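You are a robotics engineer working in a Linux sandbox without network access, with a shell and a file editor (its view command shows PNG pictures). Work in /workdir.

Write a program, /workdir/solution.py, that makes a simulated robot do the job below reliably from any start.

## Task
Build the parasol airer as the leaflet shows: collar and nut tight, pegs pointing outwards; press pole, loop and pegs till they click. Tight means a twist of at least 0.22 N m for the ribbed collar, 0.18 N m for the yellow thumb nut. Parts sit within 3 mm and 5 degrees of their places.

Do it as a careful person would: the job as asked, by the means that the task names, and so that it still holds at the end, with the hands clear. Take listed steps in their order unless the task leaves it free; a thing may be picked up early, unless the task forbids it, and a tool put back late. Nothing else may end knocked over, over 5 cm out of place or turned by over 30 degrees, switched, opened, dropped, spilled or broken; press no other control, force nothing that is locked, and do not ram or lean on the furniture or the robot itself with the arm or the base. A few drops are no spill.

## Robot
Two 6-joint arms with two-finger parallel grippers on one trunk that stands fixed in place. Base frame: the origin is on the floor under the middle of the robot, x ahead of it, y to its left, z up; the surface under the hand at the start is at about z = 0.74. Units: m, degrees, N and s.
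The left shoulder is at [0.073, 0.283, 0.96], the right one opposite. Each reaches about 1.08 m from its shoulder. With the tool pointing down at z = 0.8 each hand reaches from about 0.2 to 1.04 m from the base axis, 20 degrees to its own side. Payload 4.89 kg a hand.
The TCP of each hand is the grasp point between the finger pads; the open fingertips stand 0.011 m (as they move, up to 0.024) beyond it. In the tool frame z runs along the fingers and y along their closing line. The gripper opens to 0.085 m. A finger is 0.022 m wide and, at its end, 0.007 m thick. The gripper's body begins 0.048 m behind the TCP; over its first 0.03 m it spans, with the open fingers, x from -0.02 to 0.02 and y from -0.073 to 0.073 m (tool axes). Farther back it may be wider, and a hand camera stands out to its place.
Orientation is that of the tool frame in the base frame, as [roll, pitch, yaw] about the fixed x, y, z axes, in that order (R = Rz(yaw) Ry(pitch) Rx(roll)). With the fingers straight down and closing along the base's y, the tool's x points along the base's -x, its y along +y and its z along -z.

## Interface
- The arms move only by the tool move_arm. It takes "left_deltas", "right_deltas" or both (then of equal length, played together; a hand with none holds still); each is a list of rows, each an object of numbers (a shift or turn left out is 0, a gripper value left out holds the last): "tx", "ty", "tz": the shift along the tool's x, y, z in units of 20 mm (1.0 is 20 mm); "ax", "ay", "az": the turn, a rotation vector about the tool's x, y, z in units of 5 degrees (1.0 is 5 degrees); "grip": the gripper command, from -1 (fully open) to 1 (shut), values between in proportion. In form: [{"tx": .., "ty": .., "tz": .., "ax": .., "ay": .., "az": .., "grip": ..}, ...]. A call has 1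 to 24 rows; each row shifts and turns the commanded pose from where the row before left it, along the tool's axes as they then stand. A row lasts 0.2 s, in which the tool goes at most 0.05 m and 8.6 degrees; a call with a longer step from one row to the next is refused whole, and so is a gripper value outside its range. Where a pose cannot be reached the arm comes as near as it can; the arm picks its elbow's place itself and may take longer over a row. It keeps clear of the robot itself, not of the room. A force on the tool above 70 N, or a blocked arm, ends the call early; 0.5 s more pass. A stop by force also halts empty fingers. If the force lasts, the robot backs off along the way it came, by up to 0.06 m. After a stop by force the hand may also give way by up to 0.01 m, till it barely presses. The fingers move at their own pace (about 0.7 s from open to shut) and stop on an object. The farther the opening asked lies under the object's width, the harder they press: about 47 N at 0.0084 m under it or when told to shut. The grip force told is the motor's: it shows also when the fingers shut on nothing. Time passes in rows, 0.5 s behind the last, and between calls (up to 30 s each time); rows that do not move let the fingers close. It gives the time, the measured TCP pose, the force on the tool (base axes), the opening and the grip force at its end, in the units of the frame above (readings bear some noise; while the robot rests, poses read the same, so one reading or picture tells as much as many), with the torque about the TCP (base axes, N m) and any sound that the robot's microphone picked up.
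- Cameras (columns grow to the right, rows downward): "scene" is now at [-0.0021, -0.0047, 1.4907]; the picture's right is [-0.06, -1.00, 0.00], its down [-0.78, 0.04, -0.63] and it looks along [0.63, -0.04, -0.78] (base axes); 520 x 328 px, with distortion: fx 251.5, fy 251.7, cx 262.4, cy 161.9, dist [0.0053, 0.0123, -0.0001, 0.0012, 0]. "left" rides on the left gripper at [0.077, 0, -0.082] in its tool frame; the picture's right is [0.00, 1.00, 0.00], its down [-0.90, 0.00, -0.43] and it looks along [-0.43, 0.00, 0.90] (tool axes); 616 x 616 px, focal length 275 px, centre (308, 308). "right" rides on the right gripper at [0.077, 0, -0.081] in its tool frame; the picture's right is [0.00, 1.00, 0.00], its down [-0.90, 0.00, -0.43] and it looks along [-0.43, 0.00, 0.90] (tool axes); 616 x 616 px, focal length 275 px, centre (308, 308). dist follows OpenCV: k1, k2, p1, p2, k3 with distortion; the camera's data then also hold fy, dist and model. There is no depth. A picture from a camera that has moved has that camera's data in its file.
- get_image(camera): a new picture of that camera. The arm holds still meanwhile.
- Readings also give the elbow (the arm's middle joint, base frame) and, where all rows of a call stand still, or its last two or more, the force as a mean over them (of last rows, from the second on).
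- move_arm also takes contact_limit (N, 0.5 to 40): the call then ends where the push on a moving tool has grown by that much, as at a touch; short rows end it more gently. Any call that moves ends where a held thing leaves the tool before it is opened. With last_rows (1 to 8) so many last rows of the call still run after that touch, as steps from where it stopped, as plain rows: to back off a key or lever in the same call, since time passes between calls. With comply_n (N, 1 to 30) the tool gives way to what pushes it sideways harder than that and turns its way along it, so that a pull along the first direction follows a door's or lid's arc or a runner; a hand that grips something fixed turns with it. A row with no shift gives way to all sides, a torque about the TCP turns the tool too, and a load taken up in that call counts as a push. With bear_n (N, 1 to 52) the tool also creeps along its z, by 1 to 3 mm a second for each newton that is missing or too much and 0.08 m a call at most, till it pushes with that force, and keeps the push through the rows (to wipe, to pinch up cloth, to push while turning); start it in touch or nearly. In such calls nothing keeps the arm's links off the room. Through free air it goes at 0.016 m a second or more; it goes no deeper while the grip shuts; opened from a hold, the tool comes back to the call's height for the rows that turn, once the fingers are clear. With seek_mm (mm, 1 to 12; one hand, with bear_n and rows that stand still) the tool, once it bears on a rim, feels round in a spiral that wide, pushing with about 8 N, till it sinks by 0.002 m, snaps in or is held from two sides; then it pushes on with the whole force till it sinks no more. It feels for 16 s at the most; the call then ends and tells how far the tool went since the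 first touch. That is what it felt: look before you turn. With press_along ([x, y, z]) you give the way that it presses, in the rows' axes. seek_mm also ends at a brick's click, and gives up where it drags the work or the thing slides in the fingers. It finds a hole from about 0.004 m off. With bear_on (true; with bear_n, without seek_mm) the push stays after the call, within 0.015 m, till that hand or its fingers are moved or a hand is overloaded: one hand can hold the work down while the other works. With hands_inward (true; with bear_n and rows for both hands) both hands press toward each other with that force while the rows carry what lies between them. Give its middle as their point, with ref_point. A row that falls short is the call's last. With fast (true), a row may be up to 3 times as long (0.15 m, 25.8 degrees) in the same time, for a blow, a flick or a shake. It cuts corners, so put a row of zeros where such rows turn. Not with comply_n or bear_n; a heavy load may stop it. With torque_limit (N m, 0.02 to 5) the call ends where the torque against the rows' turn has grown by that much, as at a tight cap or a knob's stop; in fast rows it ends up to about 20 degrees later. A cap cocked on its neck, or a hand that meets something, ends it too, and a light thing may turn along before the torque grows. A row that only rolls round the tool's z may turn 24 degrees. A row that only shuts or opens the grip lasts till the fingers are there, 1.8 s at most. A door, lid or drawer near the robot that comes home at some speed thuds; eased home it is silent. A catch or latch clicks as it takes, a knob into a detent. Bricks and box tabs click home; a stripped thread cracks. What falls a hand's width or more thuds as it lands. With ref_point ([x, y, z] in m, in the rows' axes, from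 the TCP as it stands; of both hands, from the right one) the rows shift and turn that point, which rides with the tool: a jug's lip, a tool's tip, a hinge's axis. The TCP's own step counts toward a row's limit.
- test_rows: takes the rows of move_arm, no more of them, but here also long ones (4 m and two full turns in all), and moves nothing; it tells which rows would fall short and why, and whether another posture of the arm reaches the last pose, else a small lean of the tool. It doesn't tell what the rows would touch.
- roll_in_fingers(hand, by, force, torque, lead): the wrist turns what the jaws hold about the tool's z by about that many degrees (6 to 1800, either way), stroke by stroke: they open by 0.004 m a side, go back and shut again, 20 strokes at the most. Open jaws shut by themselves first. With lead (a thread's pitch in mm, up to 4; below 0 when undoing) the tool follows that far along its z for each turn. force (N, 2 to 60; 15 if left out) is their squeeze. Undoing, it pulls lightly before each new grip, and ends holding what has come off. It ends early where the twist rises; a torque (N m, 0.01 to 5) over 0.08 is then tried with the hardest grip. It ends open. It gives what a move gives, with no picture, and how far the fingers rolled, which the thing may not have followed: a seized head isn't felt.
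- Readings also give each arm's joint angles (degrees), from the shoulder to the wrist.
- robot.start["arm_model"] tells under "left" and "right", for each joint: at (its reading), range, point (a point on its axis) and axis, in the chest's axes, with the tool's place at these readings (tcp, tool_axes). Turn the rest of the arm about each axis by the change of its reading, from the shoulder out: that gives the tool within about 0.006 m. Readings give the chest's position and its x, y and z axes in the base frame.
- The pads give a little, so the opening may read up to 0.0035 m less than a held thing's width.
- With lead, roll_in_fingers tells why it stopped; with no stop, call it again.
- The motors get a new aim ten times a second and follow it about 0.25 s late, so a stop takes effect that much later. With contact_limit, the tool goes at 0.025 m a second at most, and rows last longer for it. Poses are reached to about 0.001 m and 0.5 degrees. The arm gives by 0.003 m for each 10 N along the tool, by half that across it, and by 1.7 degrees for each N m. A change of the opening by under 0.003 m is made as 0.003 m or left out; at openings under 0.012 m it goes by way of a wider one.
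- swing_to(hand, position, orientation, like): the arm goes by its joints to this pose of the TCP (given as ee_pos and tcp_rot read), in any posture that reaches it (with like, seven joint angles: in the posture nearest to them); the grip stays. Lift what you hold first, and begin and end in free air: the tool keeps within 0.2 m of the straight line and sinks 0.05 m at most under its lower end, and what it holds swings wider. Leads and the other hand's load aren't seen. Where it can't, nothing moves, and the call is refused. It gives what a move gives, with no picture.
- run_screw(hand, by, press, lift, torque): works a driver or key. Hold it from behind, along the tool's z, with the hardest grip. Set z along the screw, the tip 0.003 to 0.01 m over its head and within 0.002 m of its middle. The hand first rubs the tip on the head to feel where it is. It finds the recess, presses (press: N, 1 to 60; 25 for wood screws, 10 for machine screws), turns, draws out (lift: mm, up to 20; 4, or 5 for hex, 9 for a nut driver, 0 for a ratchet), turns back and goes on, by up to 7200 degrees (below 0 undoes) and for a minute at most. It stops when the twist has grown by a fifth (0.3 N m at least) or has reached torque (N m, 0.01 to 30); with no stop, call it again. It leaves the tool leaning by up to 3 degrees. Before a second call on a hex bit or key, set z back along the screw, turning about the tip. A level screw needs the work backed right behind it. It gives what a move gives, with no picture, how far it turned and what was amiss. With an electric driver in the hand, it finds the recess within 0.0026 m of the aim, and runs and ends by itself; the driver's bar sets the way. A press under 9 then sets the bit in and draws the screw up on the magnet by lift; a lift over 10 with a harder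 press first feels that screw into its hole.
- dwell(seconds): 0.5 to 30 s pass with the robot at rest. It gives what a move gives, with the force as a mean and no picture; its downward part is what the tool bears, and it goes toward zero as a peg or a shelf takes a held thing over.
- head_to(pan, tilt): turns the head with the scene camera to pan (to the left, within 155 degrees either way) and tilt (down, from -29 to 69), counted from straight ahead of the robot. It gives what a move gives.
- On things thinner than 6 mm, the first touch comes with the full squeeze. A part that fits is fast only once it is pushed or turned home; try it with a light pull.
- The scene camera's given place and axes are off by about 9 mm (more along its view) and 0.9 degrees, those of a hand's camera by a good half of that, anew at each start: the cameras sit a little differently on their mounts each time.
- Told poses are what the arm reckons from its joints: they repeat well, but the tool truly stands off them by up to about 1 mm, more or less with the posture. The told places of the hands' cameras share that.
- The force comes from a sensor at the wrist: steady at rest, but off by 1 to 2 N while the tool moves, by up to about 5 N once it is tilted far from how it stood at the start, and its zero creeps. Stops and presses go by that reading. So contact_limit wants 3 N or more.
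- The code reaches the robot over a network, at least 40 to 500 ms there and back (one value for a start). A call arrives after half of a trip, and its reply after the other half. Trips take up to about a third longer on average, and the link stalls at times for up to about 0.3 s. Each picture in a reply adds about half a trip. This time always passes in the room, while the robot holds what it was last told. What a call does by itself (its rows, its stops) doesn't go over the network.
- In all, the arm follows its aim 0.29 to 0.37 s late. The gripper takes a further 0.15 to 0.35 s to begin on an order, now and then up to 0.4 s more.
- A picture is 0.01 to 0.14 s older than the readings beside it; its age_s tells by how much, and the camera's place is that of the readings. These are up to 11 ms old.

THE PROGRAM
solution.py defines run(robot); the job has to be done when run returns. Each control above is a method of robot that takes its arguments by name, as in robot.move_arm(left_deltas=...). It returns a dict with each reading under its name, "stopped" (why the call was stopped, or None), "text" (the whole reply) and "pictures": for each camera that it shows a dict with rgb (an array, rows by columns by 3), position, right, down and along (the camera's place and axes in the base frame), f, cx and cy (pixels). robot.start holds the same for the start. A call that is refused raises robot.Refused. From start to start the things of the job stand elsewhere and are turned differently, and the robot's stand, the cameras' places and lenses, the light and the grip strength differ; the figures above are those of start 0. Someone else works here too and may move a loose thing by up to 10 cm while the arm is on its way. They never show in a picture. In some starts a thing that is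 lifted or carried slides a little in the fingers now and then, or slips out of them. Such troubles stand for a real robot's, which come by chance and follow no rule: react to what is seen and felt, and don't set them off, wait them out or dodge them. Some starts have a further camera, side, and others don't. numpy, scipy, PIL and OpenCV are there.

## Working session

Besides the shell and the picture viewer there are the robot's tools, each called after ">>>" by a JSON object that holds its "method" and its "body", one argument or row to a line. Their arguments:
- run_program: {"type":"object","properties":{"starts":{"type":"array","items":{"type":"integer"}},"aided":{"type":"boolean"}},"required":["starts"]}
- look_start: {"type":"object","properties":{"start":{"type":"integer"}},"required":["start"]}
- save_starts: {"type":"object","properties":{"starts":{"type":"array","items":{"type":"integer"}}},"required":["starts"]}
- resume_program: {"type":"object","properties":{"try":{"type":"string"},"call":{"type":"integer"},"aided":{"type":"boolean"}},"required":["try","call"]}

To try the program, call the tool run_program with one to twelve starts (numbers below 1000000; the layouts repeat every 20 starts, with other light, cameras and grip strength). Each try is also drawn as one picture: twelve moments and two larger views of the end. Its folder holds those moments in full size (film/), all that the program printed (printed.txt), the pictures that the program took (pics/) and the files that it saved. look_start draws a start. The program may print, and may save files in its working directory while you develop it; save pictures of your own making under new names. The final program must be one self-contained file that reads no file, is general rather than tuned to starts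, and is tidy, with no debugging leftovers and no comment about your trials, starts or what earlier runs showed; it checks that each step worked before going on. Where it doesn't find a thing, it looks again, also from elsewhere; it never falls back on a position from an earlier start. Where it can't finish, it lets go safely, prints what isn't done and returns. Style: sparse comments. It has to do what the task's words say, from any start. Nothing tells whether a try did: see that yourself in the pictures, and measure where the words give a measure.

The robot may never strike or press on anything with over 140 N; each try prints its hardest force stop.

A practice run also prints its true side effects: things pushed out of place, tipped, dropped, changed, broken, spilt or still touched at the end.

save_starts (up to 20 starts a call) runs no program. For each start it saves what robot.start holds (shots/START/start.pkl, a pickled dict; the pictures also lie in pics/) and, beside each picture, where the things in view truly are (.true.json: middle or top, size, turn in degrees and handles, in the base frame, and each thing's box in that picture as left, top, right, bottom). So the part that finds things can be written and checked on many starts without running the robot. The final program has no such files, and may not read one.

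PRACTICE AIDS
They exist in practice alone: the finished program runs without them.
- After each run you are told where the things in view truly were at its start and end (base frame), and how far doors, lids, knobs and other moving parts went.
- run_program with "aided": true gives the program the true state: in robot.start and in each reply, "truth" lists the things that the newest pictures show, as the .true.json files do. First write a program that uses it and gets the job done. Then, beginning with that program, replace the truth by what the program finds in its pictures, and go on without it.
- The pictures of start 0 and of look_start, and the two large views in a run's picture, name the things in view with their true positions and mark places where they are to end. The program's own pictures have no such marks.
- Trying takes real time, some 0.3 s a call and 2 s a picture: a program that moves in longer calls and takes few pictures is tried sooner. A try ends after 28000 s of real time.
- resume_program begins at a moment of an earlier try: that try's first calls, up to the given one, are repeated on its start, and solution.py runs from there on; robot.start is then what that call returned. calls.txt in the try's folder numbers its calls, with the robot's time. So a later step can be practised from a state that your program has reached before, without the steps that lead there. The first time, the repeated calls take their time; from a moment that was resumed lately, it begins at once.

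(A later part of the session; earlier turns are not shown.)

```bash
cd /workdir/dev; cat m1_geom.py m2_shape.py m3_parts.py
```

```text
"""Builds the parasol airer: finds each part with the hand cameras, regrips it if need be, fits it and checks it."""
import itertools

import cv2
import numpy as np
from scipy import ndimage
from scipy.spatial import ConvexHull, cKDTree
from scipy.spatial.transform import Rotation

MM = 0.001
X, Y, Z = np.eye(3)


# ---------------------------------------------------------------- poses (4 x 4 matrices)

def unit(v):
    v = np.asarray(v, float)
    return v / np.maximum(np.linalg.norm(v, axis=-1, keepdims=True), 1e-12)


def norm(v):
    return np.linalg.norm(v, axis=-1)


def frame(R=None, p=(0, 0, 0)):
    T = np.eye(4)
    if R is not None:
        T[:3, :3] = R
    T[:3, 3] = p
    return T


def shift(*p):
    return frame(None, np.ravel(p))


def rotvec(v):
    return cv2.Rodrigues(np.asarray(v, float))[0]


def turn(axis, degrees):
    return frame(rotvec(unit(axis) * np.radians(degrees)))


def inv(T):
    return frame(T[:3, :3].T, -T[:3, :3].T @ T[:3, 3])


def apply(T, P):
    return np.asarray(P) @ T[:3, :3].T + T[:3, 3]


def log_rot(R):
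    return Rotation.from_matrix(R[:3, :3]).as_rotvec()


def angle(a, b):
    return np.degrees(np.arccos(np.clip(np.sum(unit(a) * unit(b), -1), -1, 1)))


def apart(A, B):
    return norm(A[:3, 3] - B[:3, 3]), np.degrees(norm(log_rot(A[:3, :3].T @ B[:3, :3])))


def wrap(degrees, period=360):
    return (degrees + period / 2) % period - period / 2


def heading(v):
    return np.degrees(np.arctan2(v[1], v[0]))


def swing(a, b):
    """The shortest rotation that takes direction a to direction b."""
    axis = np.cross(unit(a), unit(b))
    return rotvec(unit(axis) * np.arctan2(norm(axis), unit(a) @ unit(b)))


def axes(z, y, p=(0, 0, 0)):
    z = unit(z)
    x = unit(np.cross(y, z))
    return frame(np.column_stack([x, np.cross(z, x), z]), p)


def pointing_down(p, yaw=0.0, lean=0.0):
    return shift(p) @ turn(Z, yaw) @ turn(Y, 180 - lean)


def about(T, point):
    return shift(point) @ T @ shift(-np.asarray(point))


# ---------------------------------------------------------------- the arms

class Kinematics:
    """Closed-form posture of one arm, elbow up, from the lengths in the robot's arm model."""

    def __init__(self, model, chest):
        P = np.array(model['point'])
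        across = np.array(model['axis'][1])
        flat = P - np.outer(P @ across, across)
        self.shoulder = P[0] + chest
        self.offset = (P[5] - P[0]) @ across
        self.upper, self.fore = norm(flat[3] - flat[1]), norm(flat[4] - flat[3])
        self.wrist = abs((P[6] - P[5]) @ np.array(model['axis'][5]))
        self.hand = abs((np.array(model['tcp']) - P[5]) @ np.array(model['axis'][6]))

    def solve(self, T):
        """Link points, wrist roll, wrist bend and wrist pitch at tool pose T; None if out of reach."""
        z = T[:3, 2]
        w = T[:3, 3] - self.hand * z
        d = w - self.shoulder
        r = np.hypot(d[0], d[1])
        if r < abs(self.offset) + 0.05:
            return None
        h = np.arctan2(d[1], d[0]) - np.arcsin(self.offset / r)
        ahead, across = np.array([np.cos(h), np.sin(h), 0]), np.array([-np.sin(h), np.cos(h), 0])
        u = unit(np.cross(z, across))
        p5 = w - self.wrist * u
        a, b = (p5 - self.shoulder) @ ahead, p5[2] - self.shoulder[2]
        reach = np.hypot(a, b)
        if not 0.17 < reach < self.upper + self.fore - 0.012:
            return None
        rise = np.arctan2(b, a) + np.arccos((self.upper ** 2 + reach ** 2 - self.fore ** 2) / (2 * self.upper * reach))
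        elbow = self.shoulder + self.upper * (np.cos(rise) * ahead + np.sin(rise) * Z)
        roll = np.degrees(np.arctan2(T[:3, 1] @ -u, T[:3, 1] @ np.cross(u, z)))
        return dict(elbow=elbow, p4=p5 - self.offset * across, p5=p5, w=w, roll=roll, bend=angle(z, across),
                    pitch=np.degrees(np.arctan2(u[2], u @ ahead)))

    def reaches(self, T, roll_limit=168):
        q = self.solve(T)
        return q is not None and abs(q['roll']) < roll_limit and 20 < q['bend'] < 160 and abs(q['pitch']) < 115

    def between(self, A, B):
        """The straight way from A to B as a function of its share, with its length and turn; the wrist rolls within its range."""
        tip = log_rot(swing(A[:3, 2], B[:3, 2]))
        spin = heading(((rotvec(tip) @ A[:3, :3]).T @ B[:3, :3])[:, 0])
        qa, qb = self.solve(A), self.solve(B)
        if qa and qb:
            spin += 360 * np.round((qa['roll'] - qb['roll'] - spin) / 360)

        def pose(s):
            return frame(rotvec(tip * s) @ A[:3, :3] @ rotvec(Z * np.radians(spin * s)), A[:3, 3] + s * (B[:3, 3] - A[:3, 3]))
        return pose, norm(B[:3, 3] - A[:3, 3]), np.hypot(np.degrees(norm(tip)), spin)


def eased(steps):
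    """Shares of a way that is so many full steps long, with a soft start and a softer end."""
    for n in itertools.count(1):
        k = np.arange(n)
        pace = np.minimum(np.minimum(0.45 * (k + 1), 0.12 * (n - k) ** 1.6), 1)
        if pace.sum() >= steps:
            return np.cumsum(pace) / pace.sum()


def rows_along(T, poses):
    rows = []
    for P in poses:
        D = inv(T) @ P
        rows.append(dict(zip(('tx', 'ty', 'tz', 'ax', 'ay', 'az'),
                             map(float, [*D[:3, 3] / 0.02, *np.degrees(log_rot(D)) / 5]))))
        T = P
    return rows
from m1_geom import *


# ---------------------------------------------------------------- shapes

def circle(r, n, phase=0.0):
    a = np.radians(phase) + 2 * np.pi * np.arange(n) / n
    return np.reshape(r, (-1, 1)) * np.column_stack([np.cos(a), np.sin(a)])


def hexagon(across_flats):
    return circle(across_flats / 3 ** 0.5, 6, 30)


def oblong(x0, x1, y0, y1):
    return np.array([[x0, y0], [x1, y0], [x1, y1], [x0, y1]], float)


def lifted(xy, z):
    return np.column_stack([xy, np.full(len(xy), z)])


class Shape:
    """A union of convex solids, with samples of the edges that a camera sees on it. Built in mm, kept in m."""
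    SIDES = 12

    def __init__(self, spacing=2.0, shrink=0.4):
        self.spacing, self.shrink = spacing, shrink * MM
        self.corners, self.planes = [], []
        self.edges, self.rounds, self.skin = [np.zeros((0, 13))], [np.zeros((0, 7))], [np.zeros((0, 6))]

    def outline(self, poly, z, up, T=np.eye(4), hole=False):
        for a, b in zip(poly, np.roll(poly, -1, 0)):
            out = unit([b[1] - a[1], a[0] - b[0], 0]) * (-1 if hole else 1)
            self.edge([*a, z], [*b, z], up * Z, out, T, hole)
        return self

    def edge(self, a, b, n1, n2, T, hole=False):
        a, b = apply(T, [a, b])
        n = max(1, round(norm(b - a) / self.spacing))
        P = a + np.outer((np.arange(n) + 0.5) / n, b - a)
        self.edges.append(np.column_stack([P * MM, np.tile([*unit(b - a), *T[:3, :3] @ n1, *T[:3, :3] @ n2, hole], (n, 1))]))

    def rim(self, r, z, up, T=np.eye(4), hole=False):
        n = max(12, round(6.3 * r / self.spacing))
        return self.outline(circle(r / np.cos(np.pi / n), n), z, up, T, hole)

    def solid(self, poly, z0, z1, T=np.eye(4)):
        along = unit(np.roll(poly, -1, 0) - poly)
        N = np.vstack([lifted(along @ [[0, -1], [1, 0]], 0), Z, -Z]) @ T[:3, :3].T
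        on = apply(T, np.vstack([lifted(poly, z0), [*poly[0], z1], [*poly[0], z0]])) * MM
        planes = np.column_stack([N, -np.sum(N * on, 1)])
        self.planes.append(planes[np.arange(self.SIDES + 2) % len(planes)])
        self.corners.append(apply(T, np.vstack([lifted(poly, z0), lifted(poly, z1)])) * MM)

        def ticks(a, b):
            return np.linspace(a, b, int(np.max(np.abs(b - a)) / self.spacing) + 2)
        for a, b, n in zip(poly, np.roll(poly, -1, 0), N):
            P = np.vstack([lifted(ticks(a, b)[:-1], z) for z in ticks(z0, z1)])
            self.skin.append(np.column_stack([apply(T, P) * MM, np.tile(n, (len(P), 1))]))
        grid = np.stack(np.meshgrid(*map(ticks, poly.min(0), poly.max(0))), -1).reshape(-1, 2)
        for z, n in ((z1, N[-2]), (z0, N[-1])):
            P = apply(T, lifted(grid, z)) * MM
            P = P[(P @ planes[:, :3].T + planes[:, 3]).max(1) < 1e-6]
            self.skin.append(np.column_stack([P, np.tile(n, (len(P), 1))]))
        return self

    def prism(self, poly, z0, z1, T=np.eye(4)):
        poly = np.array(poly, float)
        poly = poly[ConvexHull(poly).vertices]
        N = lifted(unit(np.roll(poly, -1, 0) - poly) @ [[0, -1], [1, 0]], 0)
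        for p, n1, n2 in zip(poly, np.roll(N, 1, 0), N):
            self.edge([*p, z0], [*p, z1], n1, n2, T)
        return self.solid(poly, z0, z1, T).outline(poly, z1, 1, T).outline(poly, z0, -1, T)

    def box(self, x0, x1, y0, y1, z0, z1, T=np.eye(4)):
        return self.prism(oblong(x0, x1, y0, y1), z0, z1, T)

    def flank(self, r, z0, z1, T=np.eye(4)):
        n = max(1, round((z1 - z0) / self.spacing))
        P = apply(T, np.outer(z0 + (z1 - z0) * (np.arange(n) + 0.5) / n, Z))
        self.rounds.append(np.column_stack([P * MM, np.tile([*T[:3, 2], r * MM], (n, 1))]))
        return self

    def rod(self, r, z0, z1, T=np.eye(4)):
        return self.solid(circle(r, self.SIDES), z0, z1, T).flank(r, z0, z1, T).rim(r, z1, 1, T).rim(r, z0, -1, T)

    def wall(self, r0, r1, z0, z1, n=12):
        inner, outer = circle(r0 / np.cos(np.pi / n), n), circle(r1, n)
        for k in range(n):
            self.solid(np.array([inner[k - 1], outer[k - 1], outer[k], inner[k]]), z0, z1)
        return self.rim(r0, z1, 1, hole=True).rim(r0, z0, -1, hole=True)

    def tube(self, r0, r1, z0, z1, n=12):
        return self.wall(r0, r1, z0, z1, n).flank(r1, z0, z1).rim(r1, z1, 1).rim(r1, z0, -1)

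    def done(self):
        self.planes = np.array(self.planes)
        self.centres = np.array([c.mean(0) for c in self.corners])
        self.radii = np.array([norm(c - c.mean(0)).max() for c in self.corners])
        self.edges, self.rounds, self.skin = map(np.vstack, (self.edges, self.rounds, self.skin))
        P, n1, n2 = self.edges[:, :3], self.edges[:, 6:9], self.edges[:, 9:12]
        bare = [self.distance(P + 0.6 * MM * a - 0.3 * MM * b) > 0 for a, b in ((n1, n2), (n2, n1))]
        self.edges = self.edges[np.where(self.edges[:, 12] > 0, bare[0] | bare[1], bare[0] & bare[1]), :12]
        self.skin = self.skin[self.distance(self.skin[:, :3] + 0.5 * MM * self.skin[:, 3:]) > 0]
        self.points = self.skin[:, :3]
        corners = np.vstack(self.corners)
        self.hull = corners[ConvexHull(corners).vertices]
        self.middle = (corners.min(0) + corners.max(0)) / 2
        self.radius = norm(corners - self.middle).max()
        return self

    def distance(self, P):
        """Signed distance of points from the shape; outside it is never too large."""
        flat = self.planes.reshape(-1, 4).astype(np.float32)
        d = flat[:, :3] @ P.T.astype(np.float32) + flat[:, 3:]
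        return d.reshape(*self.planes.shape[:2], -1).max(1).min(0)

    def hides(self, P, eye, shrink=0.4 * MM):
        """Whether the shape lies between each point and the eye (all in the shape's frame)."""
        hidden = np.zeros(len(P), bool)
        if not len(P):
            return hidden
        ray = P - eye
        to = self.centres - eye
        off = np.sum(to ** 2, 1)[:, None] - np.maximum(to @ unit(ray).T, 0) ** 2
        k, i = np.nonzero(off < self.radii[:, None] ** 2)
        planes = self.planes[k]
        start = (self.planes[..., :3] @ eye + self.planes[..., 3] + shrink)[k]
        rate = np.einsum('nsj,nj->ns', planes[..., :3], ray[i])
        t = -start / np.where(np.abs(rate) < 1e-12, 1e-12, rate)
        enter = np.where(rate <= -1e-12, t, 0).max(1)
        leave = np.where(rate > -1e-12, t, 1).min(1)
        hidden[i[enter < np.minimum(leave, 1)]] = True
        return hidden

    def contour(self, eye):
        """Edge points that face the eye, their directions, and the way out of the shape at those on its outline."""
        P, t, n1, n2 = np.split(self.edges, 4, 1)
        look = unit(eye - P)
        f1, f2 = np.sum(n1 * look, 1), np.sum(n2 * look, 1)
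        rim = (f1 > 0) != (f2 > 0)
        keep = rim | ((np.minimum(f1, f2) > 0.15) & (np.sum(n1 * n2, 1) < 0.7))
        c, axis, r = self.rounds[:, :3], self.rounds[:, 3:6], self.rounds[:, 6:]
        to = eye - c - np.sum((eye - c) * axis, 1, keepdims=True) * axis
        s = np.minimum(r / np.maximum(norm(to)[:, None], 1e-9), 1)
        side = np.cross(axis, unit(to)) * np.sqrt(1 - s * s)
        out = np.vstack([unit(to) * s + side, unit(to) * s - side])
        return (np.vstack([P[keep], np.tile(c, (2, 1)) + np.tile(r, (2, 1)) * out]), np.vstack([t[keep], axis, axis]),
                np.vstack([((n1 + n2) * rim[:, None])[keep], out]))
from m2_shape import *


# ---------------------------------------------------------------- the kit (mm; z is up when a part is fitted)

SIDEWAYS = frame(np.column_stack([Y, Z, X]))


def knob(r_hole, r, height, spacing):
    return Shape(spacing).tube(r_hole, r, 0, height).done()


def make_hub():
    s = Shape(1.8).rod(28.7, 0, 22.2).outline(hexagon(16.6), 22.2, 1, hole=True).outline(hexagon(16.6), 0, -1, hole=True)
    for k in range(6):
        s.outline(oblong(13.8, 24.7, -3.8, 3.8), 22.2, 1, turn(Z, 60 * k), hole=True)
    return s.done()


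def make_loop():
    s = Shape(1.5).rod(8.7, 0, 15).rim(4.6, 0, -1, hole=True)
    for k in range(16):
        T = shift(0, 0, 29.5) @ turn(Y, 22.5 * k) @ shift(14.4, 0, 0)
        s.solid(circle(2.9, 8), -3.2, 3.2, T).flank(2.9, -2.4, 2.4, T)
    return s.done()


def make_arm():
    tip = shift(108, 0, 0)
    s = Shape().box(-5, 108, -5, 5, 0, 11.5).rod(7, 0, 11.5, tip).rod(3, 11.5, 21, tip)
    return s.prism([(-5, 0), (5, 0), (5, -15.5), (3.6, -17), (-3.6, -17), (-5, -15.5)], -3.5, 3.5, turn(X, 90)).done()


def make_peg():
    s = Shape().rod(6.8, 0, 12).rim(3.2, 12, 1, hole=True).rim(3.2, 0, -1, hole=True)
    s.box(4, 22.5, -3.9, 3.9, 2.8, 12).box(18.8, 21.2, -1.2, 1.2, -33, 2.8)
    for side in (1, -1):
        for leg in ([(15, -5.8), (12.4, -5.3), (0.5, -42), (7.2, -36)],
                    [(0.5, -42), (7.2, -36), (7.2, -52.4), (2.7, -63), (0.5, -63)]):
            s.prism(np.array(leg) * [side, 1], 13.7, 26.3, SIDEWAYS)
    return s.done()


def make_racks():
    """What is fixed on the board, about the middle of the foot."""
    s = Shape(3)
    for x in (-30.8, -9, 67.6):
        s.box(x, x + 10, 162, 371.4, 0, 18.8)
    s.box(-105.7, -93.8, 145.4, 384, 62, 71.2).box(-105.7, -93.8, 145.4, 153, 0, 62).box(-105.7, -93.8, 376.4, 384, 0, 62)
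    for k in range(6):
        s.rod(2.9, 71.2, 83.6, shift(-99.7, 169.6 + 38 * k, 0))
    for y, x in itertools.product((-14, 66), (-187, -152)):
        s.solid(oblong(x, x + 9, y, y + 10), 0, 20)
    s.rod(2.8, 0, 10, shift(-75, -168, 0))
    s.rod(25, 0, 10, shift(-100, -345, 0)).rod(20, 10, 14, shift(-100, -345, 0))
    s.rod(15, 0, 7.5, shift(-168, -250, 0)).rod(3.2, 7.5, 15, shift(-168, -250, 0))
    return s.done()


SHAPES = dict(
    foot=Shape(2).rod(73.6, 0, 17).rod(20.4, 17, 47.4).outline(hexagon(16), 47.4, 1, turn(Z, 30), hole=True).done(),
    dish=Shape(3).tube(67.6, 71.2, 0, 19, 24).wall(21.6, 68.5, 0, 4).done(),
    gasket=knob(21.6, 28.7, 4.7, 2),
    collar=knob(21.6, 28.7, 15.8, 2),
    pole=Shape(2.5).prism(hexagon(16), 0, 160).rod(13.2, 130.3, 136.3).rod(3.6, 160, 205.3).done(),
    hub=make_hub(),
    arm=make_arm(),
    disc=Shape().rod(28.5, 0, 8.8).rim(4.5, 8.8, 1, hole=True).rim(4.5, 0, -1, hole=True).done(),
    nut=Shape(1.5).rod(14.3, 0, 14).rim(4, 14, 1, hole=True).rim(4, 0, -1, hole=True).done(),
    loop=make_loop(),
    peg=make_peg(),
    racks=make_racks(),
    leaflet=Shape(7).box(0, 3, -210, 210, 0, 310, turn(Y, 28.5)).solid(oblong(0, 130, -210, 210), 0, 2).done(),
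    board=Shape(6).box(-203.4, 123.6, -388.3, 388.3, -9, 0).done(),
)


# ---------------------------------------------------------------- the gripper

OPEN = 0.085
GRIPPERS = {}


def fingertip(gap):
    """How far the fingertips stand beyond the tool point at this opening."""
    return np.sqrt(0.0575 ** 2 - (0.037 - (0.0854 - gap) / 2) ** 2) - 0.033


def gripper(gap):
    key = round(gap / MM)
    if key not in GRIPPERS:
        g, tip = key / 2, fingertip(key * MM) / MM
        crank = np.arcsin(37 / 57.5) - np.arcsin((g - 5.7) / 57.5) - 0.13
        y, z = 30.6 + 31.8 * np.cos(crank), -83 + 31.8 * np.sin(crank)
        s = Shape(5, -0.8)
        for side in (1, -1):
            for half, poly in ((11, oblong(g, g + 6.6, tip - 37.5, tip)),
                               (9.5, [(g + 6, tip - 5), (g + 11.5, tip - 6), (g + 13.5, tip - 38), (g + 6, tip - 38)]),
                               (16, [(g + 1, tip - 38), (g + 14, tip - 37), (g + 28, tip - 47), (g + 28, tip - 55), (g, tip - 48)]),
                               (20, [(g, tip - 46), (g + 29, tip - 50), (y + 8, z + 3), (y + 5, z - 7), (6, -80)])):
                s.prism(np.array(poly) * [side, 1], -half, half, SIDEWAYS)
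        s.prism([(-18, -48), (18, -48), (41, -80), (41, -104), (-41, -104), (-41, -80)], -20, 20, SIDEWAYS)
        s.rod(41, -170, -100).box(-62, -30, -22, 22, -130, -84)
        GRIPPERS[key] = s.done()
    return GRIPPERS[key]


def pad_edges(gap):
    """The edges that a hand's own camera sees on its open finger pads."""
    s, g = Shape(0.7).solid(oblong(-1, 1, -1, 1), -1, 1), gap / MM / 2
    for a, b in (((-10.65, g, -22), (-10.65, g, 6)), ((-7, g, 12.1), (7, g, 12.1)), ((11, g + 1.5, 8.9), (11, g + 5.5, 8.9)),
                 ((11, g + 1.45, -22), (11, g + 1.45, 7)), ((11, g + 2, -25.05), (11, g + 5.5, -25.05))):
        for side in (1, -1):
            s.edge(np.array(a) * [1, side, 1], np.array(b) * [1, side, 1], X, -X, np.eye(4))
    return s.done()


CAMERA_HOUSING = Shape(6).box(35, 104, -23, 23, -125, -70).done()
```

```bash
cd /workdir/dev; cat m4_see.py m5_find.py
```

```text
from m3_parts import *


# ---------------------------------------------------------------- pictures

class Thing:
    def __init__(self, kind, pose, shape=None):
        self.kind, self.pose, self.shape = kind, pose, shape or SHAPES[kind]
        self.support, self.seen = 0.0, 0

    @property
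    def middle(self):
        return apply(self.pose, self.shape.middle)

    def at(self, pose):
        return Thing(self.kind, pose, self.shape)

    def distance(self, P):
        return self.shape.distance(apply(inv(self.pose), P))


def ramp(v, low, high):
    return np.clip((v - low) / (high - low), 0, 1)


def camera_axes(picture):
    u, _, vt = np.linalg.svd(np.column_stack([picture['right'], picture['down'], picture['along']]))
    return u @ vt


class View:
    """A picture, the pose that it was taken from, and the robot's own parts that stood in it."""

    def __init__(self, picture, pose, blockers=()):
        self.rgb, self.f = np.ascontiguousarray(picture['rgb']), picture['f']
        self.centre = np.array([picture['cx'], picture['cy']]) - 0.5
        self.pose, self.blockers = pose, list(blockers)
        self.maps, self.grey = {}, None

    @property
    def eye(self):
        return self.pose[:3, 3]

    def project(self, P):
        q = (P - self.eye) @ self.pose[:3, :3]
        return q[..., :2] / np.maximum(q[..., 2:], 0.005) * self.f + self.centre

    def rays(self, uv):
        return unit(lifted((uv - self.centre) / self.f, 1)) @ self.pose[:3, :3].T

    def shows(self, P, blockers=()):
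        uv = self.project(P)
        seen = np.all((uv > 4) & (uv < np.array(self.rgb.shape[1::-1]) - 5), 1) & ((P - self.eye) @ self.pose[:3, 2] > 0.03)
        if not seen.any():
            return seen
        middle = P[seen].mean(0)
        spread, ray = norm(P[seen] - middle).max(), middle - self.eye
        for thing in [*self.blockers, *blockers]:
            to = thing.middle - self.eye
            if norm(to - np.clip(to @ ray / (ray @ ray), 0, 1) * ray) < thing.shape.radius + spread:
                back = inv(thing.pose)
                seen[seen] = ~thing.shape.hides(apply(back, P[seen]), apply(back, self.eye), thing.shape.shrink)
        return seen

    def covered(self, things, grow=1):
        mask = np.zeros(self.rgb.shape[:2], np.uint8)
        for thing in things:
            for corners in thing.shape.corners:
                P = apply(thing.pose, corners)
                if np.max((P - self.eye) @ self.pose[:3, 2]) > 0.01:
                    cv2.fillConvexPoly(mask, cv2.convexHull(np.int32(np.clip(self.project(P), -9000, 9000) + 0.5)), 1)
        return cv2.dilate(mask, np.ones((2 * grow + 1,) * 2, np.uint8)) > 0

    def onto(self, image, z, x0, y0, size, cell, border=0):
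        """The image as it falls on a level plane; rows run along x, columns along y."""
        R = self.pose[:3, :3].T
        K = np.array([[self.f, 0, self.centre[0]], [0, self.f, self.centre[1]], [0, 0, 1]])
        H = K @ np.column_stack([R[:, 1] * cell, R[:, 0] * cell, R @ ([x0, y0, z] - self.eye)])
        return cv2.warpPerspective(image, H, size[::-1], flags=cv2.INTER_LINEAR | cv2.WARP_INVERSE_MAP, borderValue=border)


def sample(image, uv):
    uv = uv.astype(np.float32)
    return cv2.remap(image, uv[..., 0], uv[..., 1], cv2.INTER_LINEAR, borderMode=cv2.BORDER_REPLICATE).astype(np.float32)


# ---------------------------------------------------------------- fitting shapes to edges

STEP = 0.7


def probe(view, thing, blockers, spread, pivot, limit, near=np.inf):
    """Edge strength across the thing's outline in a view, and how each sample moves with the thing's pose."""
    eye = apply(inv(thing.pose), view.eye)
    P, along, out = thing.shape.contour(eye)
    keep = np.flatnonzero(norm(apply(thing.pose, P) - pivot) < near)
    keep = keep[view.shows(apply(thing.pose, P[keep]), blockers)]
    stride = len(keep) // (2 * limit) + 1
    keep = keep[::stride]
    keep = keep[~thing.shape.hides(P[keep], eye)]
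    R = thing.pose[:3, :3].T
    P, along, out = apply(thing.pose, P[keep]), along[keep] @ R, out[keep] @ R
    uv = view.project(P)
    d = view.project(P + 1e-4 * along) - uv
    depth = (P - view.eye) @ view.pose[:3, 2]
    weight = np.minimum(norm(d) * depth / (1e-4 * view.f), 1) * np.where(norm(out) > 0, 1, 0.4) * stride
    d = unit(d)
    n = d @ [[0, 1], [-1, 0]]
    n *= np.where(np.sum((view.project(P + 1e-4 * out) - uv) * n, 1) < 0, -1, 1)[:, None]
    G = np.column_stack([n * view.f, -np.sum(n * (uv - view.centre), 1)]) @ view.pose[:3, :3].T / depth[:, None]
    J = np.column_stack([G, np.cross(P - pivot, G)]) @ spread
    return view, uv, n, d, J, weight, norm(out) > 0


def edge_peaks(probed, half, colour):
    view, uv, n, d, _, _, outline = probed
    line = uv[:, None] + n[:, None] * (STEP * np.arange(-half - 2, half + 3))[:, None]
    a, b, c = (sample(view.rgb, line + k * d[:, None]) for k in (-1.2, 0, 1.2))
    mean = (a + b + c) / 3
    across = norm(mean[:, 2:] - mean[:, :-2])
    lo, mid, hi = across[:, :-2], across[:, 1:-1], across[:, 2:]
    clean = np.maximum(mid - 0.6 * norm(c - a)[:, 2:-2] - 3, 0)
    strength = clean / (clean + 14) * ((mid > lo) & (mid >= hi))
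    if colour:
        inside = sample(colour_map(view, colour), line[:, 2:-2] - 1.6 * n[:, None]) / 255
        strength *= np.where(outline[:, None], 0.3 + 0.7 * inside, 1)
    place = STEP * (np.arange(-half, half + 1) + 0.5 * np.clip((lo - hi) / np.minimum(lo - 2 * mid + hi, -1e-6), -1, 1))
    return strength, place


def slack(mm, degrees, basis=np.eye(4)):
    """A pose's uncertainty: shifts and turns, each one number or three along the axes of basis."""
    return np.kron(np.eye(2), basis[:3, :3]) * np.r_[np.ones(3) * mm * MM, np.radians(np.ones(3) * degrees)]


def fit(views, thing, spread, blockers=(), colour=None, pivot=None, searches=2, limit=250, near=np.inf):
    """The thing, moved within its uncertainty until its edges (those near the pivot) lie on those in the views."""
    pivot = thing.middle if pivot is None else pivot
    random = np.random.default_rng(0)
    x, width, found = np.zeros(6), np.ones(6), thing.at(thing.pose)

    def moved(x):
        v = spread @ x
        return thing.at(shift(v[:3]) @ about(frame(rotvec(v[3:])), pivot) @ thing.pose)

    for stage in range(searches + 2):
        probes = [probe(v, found, blockers, spread, pivot + spread[:3] @ x, limit, near) for v in views]
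        probes = [p for p in probes if len(p[1]) > 3]
        if not probes:
            return thing.at(thing.pose)
        J, weight = (np.concatenate([p[k] for p in probes]) for k in (4, 5))
        doubt = np.sqrt(np.mean(np.sum((J * width) ** 2, 1)))
        half = int(np.clip(2.6 * doubt / STEP, 5, 60)) if stage < searches else 4
        strength, place = map(np.vstack, zip(*(edge_peaks(p, half, colour) for p in probes)))
        if stage < searches:
            few = slice(None, None, len(J) // 300 + 1)
            x, width = x + shake(strength[few], J[few] / STEP, weight[few], x, width, random), width * 0.4
        else:
            dx = np.zeros(6)
            for scale in (1.4, 0.9, 0.6):
                miss = place - (J @ dx)[:, None]
                best = np.arange(len(J)), np.argmax(strength / (1 + (miss / scale) ** 2), 1)
                w = weight * strength[best] / (1 + (miss[best] / scale) ** 2) ** 2 * min(1, 150 / weight.sum())
                dx += np.linalg.solve(J.T @ (J * w[:, None]) + np.eye(6), J.T @ (w * miss[best]) - x - dx)
            x = x + dx
        found = moved(x)
    found.seen = weight.sum()
    found.support = np.sum(weight * strength[best] * np.exp(-0.5 * (miss[best] / 0.8) ** 2)) / found.seen
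    return found


def shake(strength, J, weight, x, width, random):
    """A random search for the small change of pose that puts most samples on edges."""
    half = strength.shape[1] // 2
    mean, cov = np.zeros(6), np.diag(width)
    start = np.arange(len(J))[:, None] * strength.shape[1]
    for _ in range(5):
        blur = np.clip(0.7 * np.sqrt(np.mean(np.sum((J @ cov) ** 2, 1))), 1.5, 6)
        span = np.arange(-int(blur), int(blur) + 1)
        soft = ndimage.grey_dilation(strength, structure=-0.8 * (span[None] / blur) ** 2) * weight[:, None]
        tries = mean + np.vstack([np.zeros(6), random.standard_normal((250, 6)) @ cov.T])
        at = np.clip(J @ tries.T + half + 0.5, 0, 2 * half).astype(int)
        score = soft.ravel()[start + at].sum(0) / weight.sum() - 0.003 * np.sum((tries + x) ** 2, 1)
        order = np.argsort(-score)[:16]
        mean = tries[order[:4]].mean(0)
        cov = np.linalg.cholesky(np.cov(tries[order].T) + 0.08 * cov @ cov.T)
    return tries[order[0]]


def place_on_fingers(picture, mount, pads):
    """The camera's mount, shifted so that the finger pads lie where the picture shows them."""
    view = View(picture, mount)
    tries = [fit([view], pads.at(shift(k * 8 * MM * mount[:3, 2])), slack((4, 4, 5), 0.01, mount), searches=3) for k in (-1, 0, 1)]
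    return inv(max(tries, key=lambda t: t.support).pose) @ mount


def calibrate(views, own, pads, fixtures):
    """The change of a camera's mount and the move of the fixtures that make all its views agree; own is in tool axes."""
    poses, centre = [v.pose for v in (own, *views)], fixtures[0].pose[:3, 3]
    x, prior = np.zeros(10), np.eye(10) * 0.01 ** -2
    for scale in (4, 3, 2, 1.5, 1, 1, 0.7, 0.7, None):
        change, move = frame(rotvec(x[3:6]), x[:3]), shift(x[6:9]) @ about(frame(rotvec(Z * x[9])), centre)
        for view, pose in zip((own, *views), poses):
            view.pose = pose @ change
        if scale is None:
            return change, move
        H, g, things = prior.copy(), -prior @ x, [t.at(move @ t.pose) for t in fixtures]
        for view, thing in [(own, pads), *itertools.product(views, things)]:
            fixed = view is not own
            probed = probe(view, thing, [t for t in things if fixed and t is not thing], np.eye(6), view.eye, 600)
            if len(probed[1]) > 3:
                strength, place = edge_peaks(probed, int(3 * scale) + 3, None)
                best = np.arange(len(place)), np.argmax(strength / (1 + (place / scale) ** 2), 1)
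                w = probed[5] * strength[best] / (1 + (place[best] / scale) ** 2) ** 2 * (1 if fixed else 12)
                (G, spin), R = np.split(probed[4], 2, 1), view.pose[:3, :3]
                J = np.column_stack([-G @ R, -spin @ R, G * fixed, (spin + np.cross(view.eye - centre, G))[:, 2] * fixed])
                H, g = H + J.T @ (J * w[:, None]), g + J.T @ (w * place[best])
        x += np.linalg.solve(H, g)


# ---------------------------------------------------------------- colours

def grey_of(view, board):
    """The colour of the grey board in this picture."""
    P = apply(board.pose, board.shape.points[board.shape.skin[:, 5] > 0.9])
    P = P[view.shows(P)]
    if len(P) > 200:
        pixels = sample(view.rgb, view.project(P)[None])[0]
        level = pixels.mean(1)
        pixels = pixels[(np.ptp(pixels, axis=1) < 0.45 * level) & (level > 60) & (level < 225) & (pixels[:, 0] < 1.15 * pixels[:, 2])]
        if len(pixels) > 100:
            return np.median(pixels, 0)
    return np.array([150.0, 152.0, 160.0])


def colour_map(view, colour):
    """How surely each pixel has this colour, from 0 to 255."""
    if colour not in view.maps:
        raw = cv2.GaussianBlur(view.rgb, (0, 0), 0.6).astype(np.float32)
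        gain = np.float32(1 / view.grey)
        clipped = ramp(raw.min(2, keepdims=True), 215, 250)
        r, g, b = cv2.split(raw * (gain * (1 - clipped) + gain.mean() * clipped))
        level = (r + g + b) / 3
        scale = np.maximum(level, 0.45)
        pink = ramp(((r + b) / 2 - g) / scale, 0.015, 0.06) * ramp((r - g) / scale, 0.02, 0.08) * ramp(level, 0.2, 0.3)
        pale = ramp(-np.abs((r - b) / scale - 0.06), -0.24, -0.15) * (1 - pink)
        if colour == 'pink':
            sure = pink
        elif colour == 'blue':
            sure = ramp((b - r) / scale, 0.13, 0.25) * ramp((g - r) / scale, 0.05, 0.15)
        elif colour == 'yellow':
            sure = ramp((g - b) / scale - np.maximum(r - g, 0) / scale, 0.22, 0.4)
        elif colour == 'black':
            sure = ramp(-level, -0.5, -0.35)
        elif colour == 'white':
            ground = cv2.blur(cv2.morphologyEx(cv2.blur(level, (3, 3)), cv2.MORPH_OPEN, np.ones((27, 27), np.uint8)), (9, 9))
            sure = pale * ramp(level / np.clip(ground, 0.62, 1.1), 1.1, 1.3)
        else:
            ground = cv2.medianBlur(np.uint8(np.clip(level * 100, 0, 255)), 61) / np.float32(100)
            sure = pale * ramp(np.abs(level / np.maximum(ground, 0.5) - 1), 0.08, 0.25)
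        view.maps[colour] = np.uint8(255 * sure)
    return view.maps[colour]
from m4_see import *


# ---------------------------------------------------------------- finding loose parts

COLOURS = dict(dish='blue', hub='blue', disc='blue', gasket='black', collar='white', loop='white', arm='white',
               nut='yellow', peg='pink', pole='metal')
TINTS = ('blue', 'yellow', 'pink')
ROUND = ('dish', 'gasket', 'collar', 'disc', 'nut')


class Volume:
    """How well the views agree that each cell of a box has a colour; -1 where something known fills it."""
    CELL = 2 * MM

    def __init__(self, views, colour, low, high, known, floor):
        self.low, size = low, tuple(np.ceil((high - low) / self.CELL).astype(int))
        images = []
        for view in views:
            yes = colour_map(view, colour)
            unsure = colour_map(view, 'white' if colour in TINTS else 'pink')
            image = np.dstack([yes, 255 - np.maximum(yes, np.uint8(0.8 * unsure))])
            image[view.covered([*view.blockers, *known])] = 0
            images.append(image)
        self.value = np.zeros(size, np.float32)
        for k in range(size[2]):
            yes, no = sum(view.onto(image, low[2] + k * self.CELL, *low[:2], size[:2], self.CELL).astype(np.float32)
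                          for view, image in zip(views, images)).transpose(2, 0, 1) / 255
            self.value[..., k] = (yes + 0.25) / (yes + 3 * no + 0.7)
        self.value[..., low[2] + self.CELL * np.arange(size[2]) < floor - 2 * MM] = -1
        for thing in known:
            skin = thing.shape.skin
            P = np.vstack([skin[:, :3] - depth * MM * skin[:, 3:] for depth in (2, 4, 6)])
            self.value.flat[self.index(apply(thing.pose, P[thing.shape.distance(P) < -1.5 * MM]))] = -1
        self.value[[0, -1]] = self.value[:, [0, -1]] = self.value[..., -1] = 0

    def index(self, P):
        cells = ((P - np.float32(self.low)) / np.float32(self.CELL) + 0.5).astype(np.int32)
        return np.ravel_multi_index((cells[..., 0], cells[..., 1], cells[..., 2]), self.value.shape, mode='clip')

    def at(self, P):
        return self.value.ravel()[self.index(P)]


def resting(shape):
    """The ways that a shape lies on a level top, as poses over the origin, and how likely each is."""
    hull, centre, faces = ConvexHull(shape.hull), shape.points.mean(0), {}
    for corners, plane in zip(shape.hull[hull.simplices], hull.equations):
        faces.setdefault(tuple(np.round(plane, 4)), []).append(corners)
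    poses, odds = [], []
    for plane, triangles in faces.items():
        R = swing(plane[:3], -Z)
        base = ConvexHull(((np.vstack(triangles) - centre) @ R.T)[:, :2], qhull_options='QJ')
        if base.equations[:, 2].max() < 1.5 * MM:
            poses.append(frame(R, -R @ centre - Z * (np.dot(plane[:3], centre) + plane[3])))
            odds.append(base.volume)
    return np.array(poses), np.array(odds) / sum(odds)


def guesses(volume, kind, level, random, count):
    """Poses in which the part fills the coloured cells and has none about it, best first."""
    shape = SHAPES[kind]
    seeds = np.argwhere(volume.value > 0.72) * volume.CELL + volume.low
    if len(seeds) < 8:
        return []
    skin = np.float32(shape.skin[random.choice(len(shape.skin), 110, replace=False)])
    P, N = skin[:, :3] - np.float32(shape.middle), skin[:, 3:]
    around = shape.distance(skin[:, :3] + 4.5 * MM * N) > 3 * MM
    both = np.vstack([P - np.float32(0.5 * MM) * N, (P + np.float32(4.5 * MM) * N)[around]])

    def score(R, p):
        up = R[:, 2] @ N.T
        value = volume.at(both @ R.transpose(0, 2, 1) + p[:, None])
        on, off = value[:, :len(P)], np.maximum(value[:, len(P):], 0)
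        w = np.clip(up, 0, 1) ** 2 + (0.35 if COLOURS[kind] in TINTS else 0.01)
        sides = (up[:, around] > -0.5) * (1.3 - np.abs(up[:, around]))
        return (on * w).sum(1) / w.sum(1) - 0.6 * (off * sides).sum(1) / sides.sum(1) + 2 * np.minimum(on, 0).mean(1)

    n = 16000
    rests, odds = resting(shape)
    rest = rests[random.choice(len(rests), n, p=odds)]
    R = Rotation.from_rotvec(np.outer(random.uniform(-np.pi, np.pi, n), Z)).as_matrix() @ rest[:, :3, :3]
    R[:n // 4] = Rotation.random(n // 4, random).as_matrix()
    p = seeds[random.integers(len(seeds), size=n)] - np.einsum('nij,nj->ni', R, P[random.integers(len(P), size=n)])
    p[n // 2:, 2] = level + apply(np.eye(4), rest[n // 2:, :3, :3] @ shape.middle + rest[n // 2:, :3, 3])[:, 2]
    R, p = np.float32(R), np.float32(p)
    best = np.concatenate([score(R[k:k + 2000], p[k:k + 2000]) for k in range(0, n, 2000)])
    for keep, step in ((2000, 4), (900, 3), (400, 2), (200, 1)):
        order = fairly(best, p)[:keep]
        R, p, best = R[order], p[order], best[order]
        for _ in range(14):
            some = random.random((keep, 6)) < 0.5
            change = random.standard_normal((keep, 6)) * some * step * MM
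            spin = change[:, 3:] / np.maximum(np.sqrt(np.sum(P.var(0)) - P.var(0)), 8 * MM)
            R2, p2 = np.float32(R @ Rotation.from_rotvec(spin).as_matrix()), np.float32(p + change[:, :3])
            new = score(R2, p2)
            better = new > best
            R[better], p[better], best[better] = R2[better], p2[better], new[better]
    found = []
    for k in fairly(best, p):
        thing = Thing(kind, frame(Rotation.from_matrix(R[k]).as_matrix(), p[k]) @ shift(-shape.middle))
        thing.fill = best[k]
        if best[k] > 0.15 and len(found) < count and all(unlike(thing, other) > 2.2 * MM for other in found):
            found.append(thing)
    return found


def fairly(score, p):
    """An order by score in which a crowded place does not push the other places out."""
    order = np.argsort(-score)
    place = np.unique(np.floor(p[order, :2] / 0.03) @ [1, 1000], return_inverse=True)[1]
    by_place = np.argsort(place, kind='stable')
    rank = np.empty(len(order))
    rank[by_place] = np.arange(len(order)) - np.searchsorted(place[by_place], place[by_place])
    return order[np.argsort(0.06 * np.log1p(rank) - score[order])]


def unlike(a, b):
    """How far a's outer corners lie from b's body, in the mean of the worse half."""
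    gaps = np.maximum(b.distance(apply(a.pose, a.shape.points[::len(a.shape.points) // 60])), 0)
    return np.sort(gaps)[-15:].mean()


def overlap(a, b):
    if norm(a.middle - b.middle) > a.shape.radius + b.shape.radius:
        return 0
    skin = a.shape.skin[::len(a.shape.skin) // 200]
    return np.mean(b.distance(apply(a.pose, skin[:, :3] - 1.2 * MM * skin[:, 3:])) < -0.3 * MM)


def judge(views, thing, blockers):
    """Rates a fitted thing by its edges and by the colour of the faces that show."""
    skin = thing.shape.skin[::len(thing.shape.skin) // 120]
    P, N = apply(thing.pose, skin[:, :3]), skin[:, 3:] @ thing.pose[:3, :3].T
    colour, values = COLOURS[thing.kind], [np.zeros(1)]
    for view in views:
        seen = (np.sum(N * unit(view.eye - P), 1) > 0.25) & (N[:, 2] > (-1 if colour in TINTS else 0.5))
        seen[seen] = view.shows(P[seen] + MM * N[seen], [*blockers, thing])
        if seen.any():
            uv = view.project(P[seen])[None]
            value = sample(colour_map(view, colour), uv)
            values.append(np.maximum(value, 0.6 * sample(colour_map(view, 'white'), uv) * (colour in TINTS))[0] / 255)
    thing.tint = 0.8 if colour == 'metal' else np.concatenate(values).mean()
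    thing.merit = thing.support * thing.seen / (thing.seen + 25) * (0.35 + 0.65 * thing.tint)
    return thing


def settle(views, thing, blockers, mm=2.5, degrees=8, searches=2, limit=120):
    """A loose part fitted to the views from a rough pose."""
    size = np.ptp(thing.shape.hull, axis=0)
    turns = np.minimum(degrees, degrees * 0.05 / np.sqrt(size @ size - size ** 2))
    colour = COLOURS[thing.kind] if COLOURS[thing.kind] == 'pink' else None
    return judge(views, fit(views, thing, slack(mm, turns, thing.pose), blockers, colour, searches=searches, limit=limit), blockers)


def look_alikes(kind):
    """Changes of pose that leave a part's outline much as it is."""
    if kind == 'arm':
        return [about(turn(Z, end) @ turn(X, roll), (0.055, 0, 0.00575)) for end in (0, 180) for roll in (0, 90, 180, 270)]
    if kind == 'peg':
        return [about(turn(Z, roll), (0.02, 0, 0)) for roll in (0, 35, -35, 90, 180, 270)]
    if kind == 'loop':
        return [about(turn(Y, spin), (0, 0, 0.0295)) for spin in range(0, 360, 40)]
    if kind == 'pole':
        return [about(turn(X, end), SHAPES[kind].middle) @ turn(Z, roll) for end in (0, 180) for roll in (0, 20, 40)]
    return [turn(Z, spin) for spin in ((0, 20, 40) if kind == 'hub' else (0,))]


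def polish(views, thing, others, level):
    """The best of a part's look-alike poses."""
    def worth(t):
        sunk = max(0, level - 10.5 * MM - apply(t.pose, t.shape.hull)[:, 2].min()) / MM
        return t.seen * (t.support - 0.15) * (0.35 + 0.65 * t.tint) * (1 - 0.02 * sunk - 3 * max([overlap(t, o) for o in others]))
    wide = (5, 1.2, 1.2) if thing.kind == 'arm' else 2
    for _ in range(2):
        tries = [settle(views, thing.at(thing.pose @ T), others, wide, 7, limit=400) for T in look_alikes(thing.kind)]
        thing = max(tries, key=worth)
        if thing is tries[0]:
            break
    return thing


def racked(kind, board):
    """The poses that the racks hold parts of a kind in."""
    places = dict(arm=[shift(-0.015, 0.177 + 0.037 * k, 0.0188) for k in range(6)],
                  peg=[shift(-0.0997, 0.1696 + 0.038 * k, 0.0714) @ turn(Z, 180) for k in range(6)],
                  pole=[shift(-0.165, 0.1, 0.02) @ turn(X, 90) @ turn(Z, 30)],
                  gasket=[shift(-0.1, -0.345, 0.01)], disc=[shift(-0.168, -0.25, 0.0075)])
    return [Thing(kind, board.pose @ T) for T in places.get(kind, [])]


def find(views, kind, count, low, high, known, board):
    """Up to count parts of a kind in the box from low to high."""
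    random, found = np.random.default_rng(len(known)), []
    level = board.pose[2, 3]
    for attempt in range(5):
        others, before = known + found, len(found)
        if attempt == 0:
            fits = [settle(views, t, others, 1, 3) for t in racked(kind, board) if np.all((low < t.middle) & (t.middle < high))]
            fits = [t for t in fits if t.merit > 0.3 and t.tint > 0.55]
        else:
            volume = Volume(views, COLOURS[kind], low, high, others, level - 9 * MM)
            fits = [settle(views, g, others) for g in guesses(volume, kind, level, random, 6 + 4 * (count - len(found)))]
        for thing in sorted(fits, key=lambda t: -t.merit):
            if thing.merit > 0.2 and len(found) < count and all(overlap(thing, t) < 0.12 for t in known + found):
                thing = polish(views, thing, known + found, level) if attempt else thing
                if thing.merit > 0.27 and all(overlap(thing, t) < 0.06 for t in known + found):
                    found.append(thing)
        if len(found) == count or (len(found) == before and attempt > 1):
            break
    return found


def find_board(view, level):
    """The board's rough pose from a wide picture: a grey oblong on the wooden top, with the white foot on it."""
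    cell, low, size = 5 * MM, (0.1, -0.9), (230, 360)
    r, g, b = cv2.split(view.onto(view.rgb, level, *low, size, cell).astype(np.float32))
    bright = (r + g + b) / 3 + 1
    wood = ramp((r - b) / bright, 0.15, 0.35)
    grey, white = (1 - wood) * ramp(bright, 40, 80), (1 - wood) * ramp(bright - cv2.blur(bright, (45, 45)), 10, 50)
    xy = lifted((np.indices((181, 181)).reshape(2, -1).T - 90) * cell, -4 * MM)
    best = (-np.inf, None)
    for yaw in range(-15, 16, 3):
        P = apply(turn(Z, -yaw), xy)
        out, far = SHAPES['board'].distance(P), norm(P[:, :2])
        total = 0
        for image, plus, minus in ((grey - wood, out < 0, (out > 0) & (out < 0.03)), (0.6 * white, far < 0.065, (far > 0.09) & (far < 0.11))):
            kernel = np.float32(plus / plus.sum() - minus / minus.sum()).reshape(181, 181)
            total = total + cv2.filter2D(image, -1, kernel, borderType=cv2.BORDER_CONSTANT)
        at = np.unravel_index(np.argmax(total), size)
        best = max(best, (total[at], shift(*np.array(at) * cell + low, level) @ turn(Z, yaw)), key=lambda pair: pair[0])
    return best


def find_leaflet(views, board, known):
    starts = [Thing('leaflet', board.pose @ shift(0.185, y, -0.008)) for y in np.linspace(-0.15, 0.15, 7)]
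    fits = [fit(views, t, slack((22, 22, 0.1), (0.01, 0.01, 6)), known, pivot=t.pose[:3, 3], searches=3, limit=80) for t in starts]
    best = max(fits, key=lambda t: t.support)
    return fit(views, best, slack((8, 8, 0.1), (0.01, 0.01, 2)), known, pivot=best.pose[:3, 3], limit=150)
```

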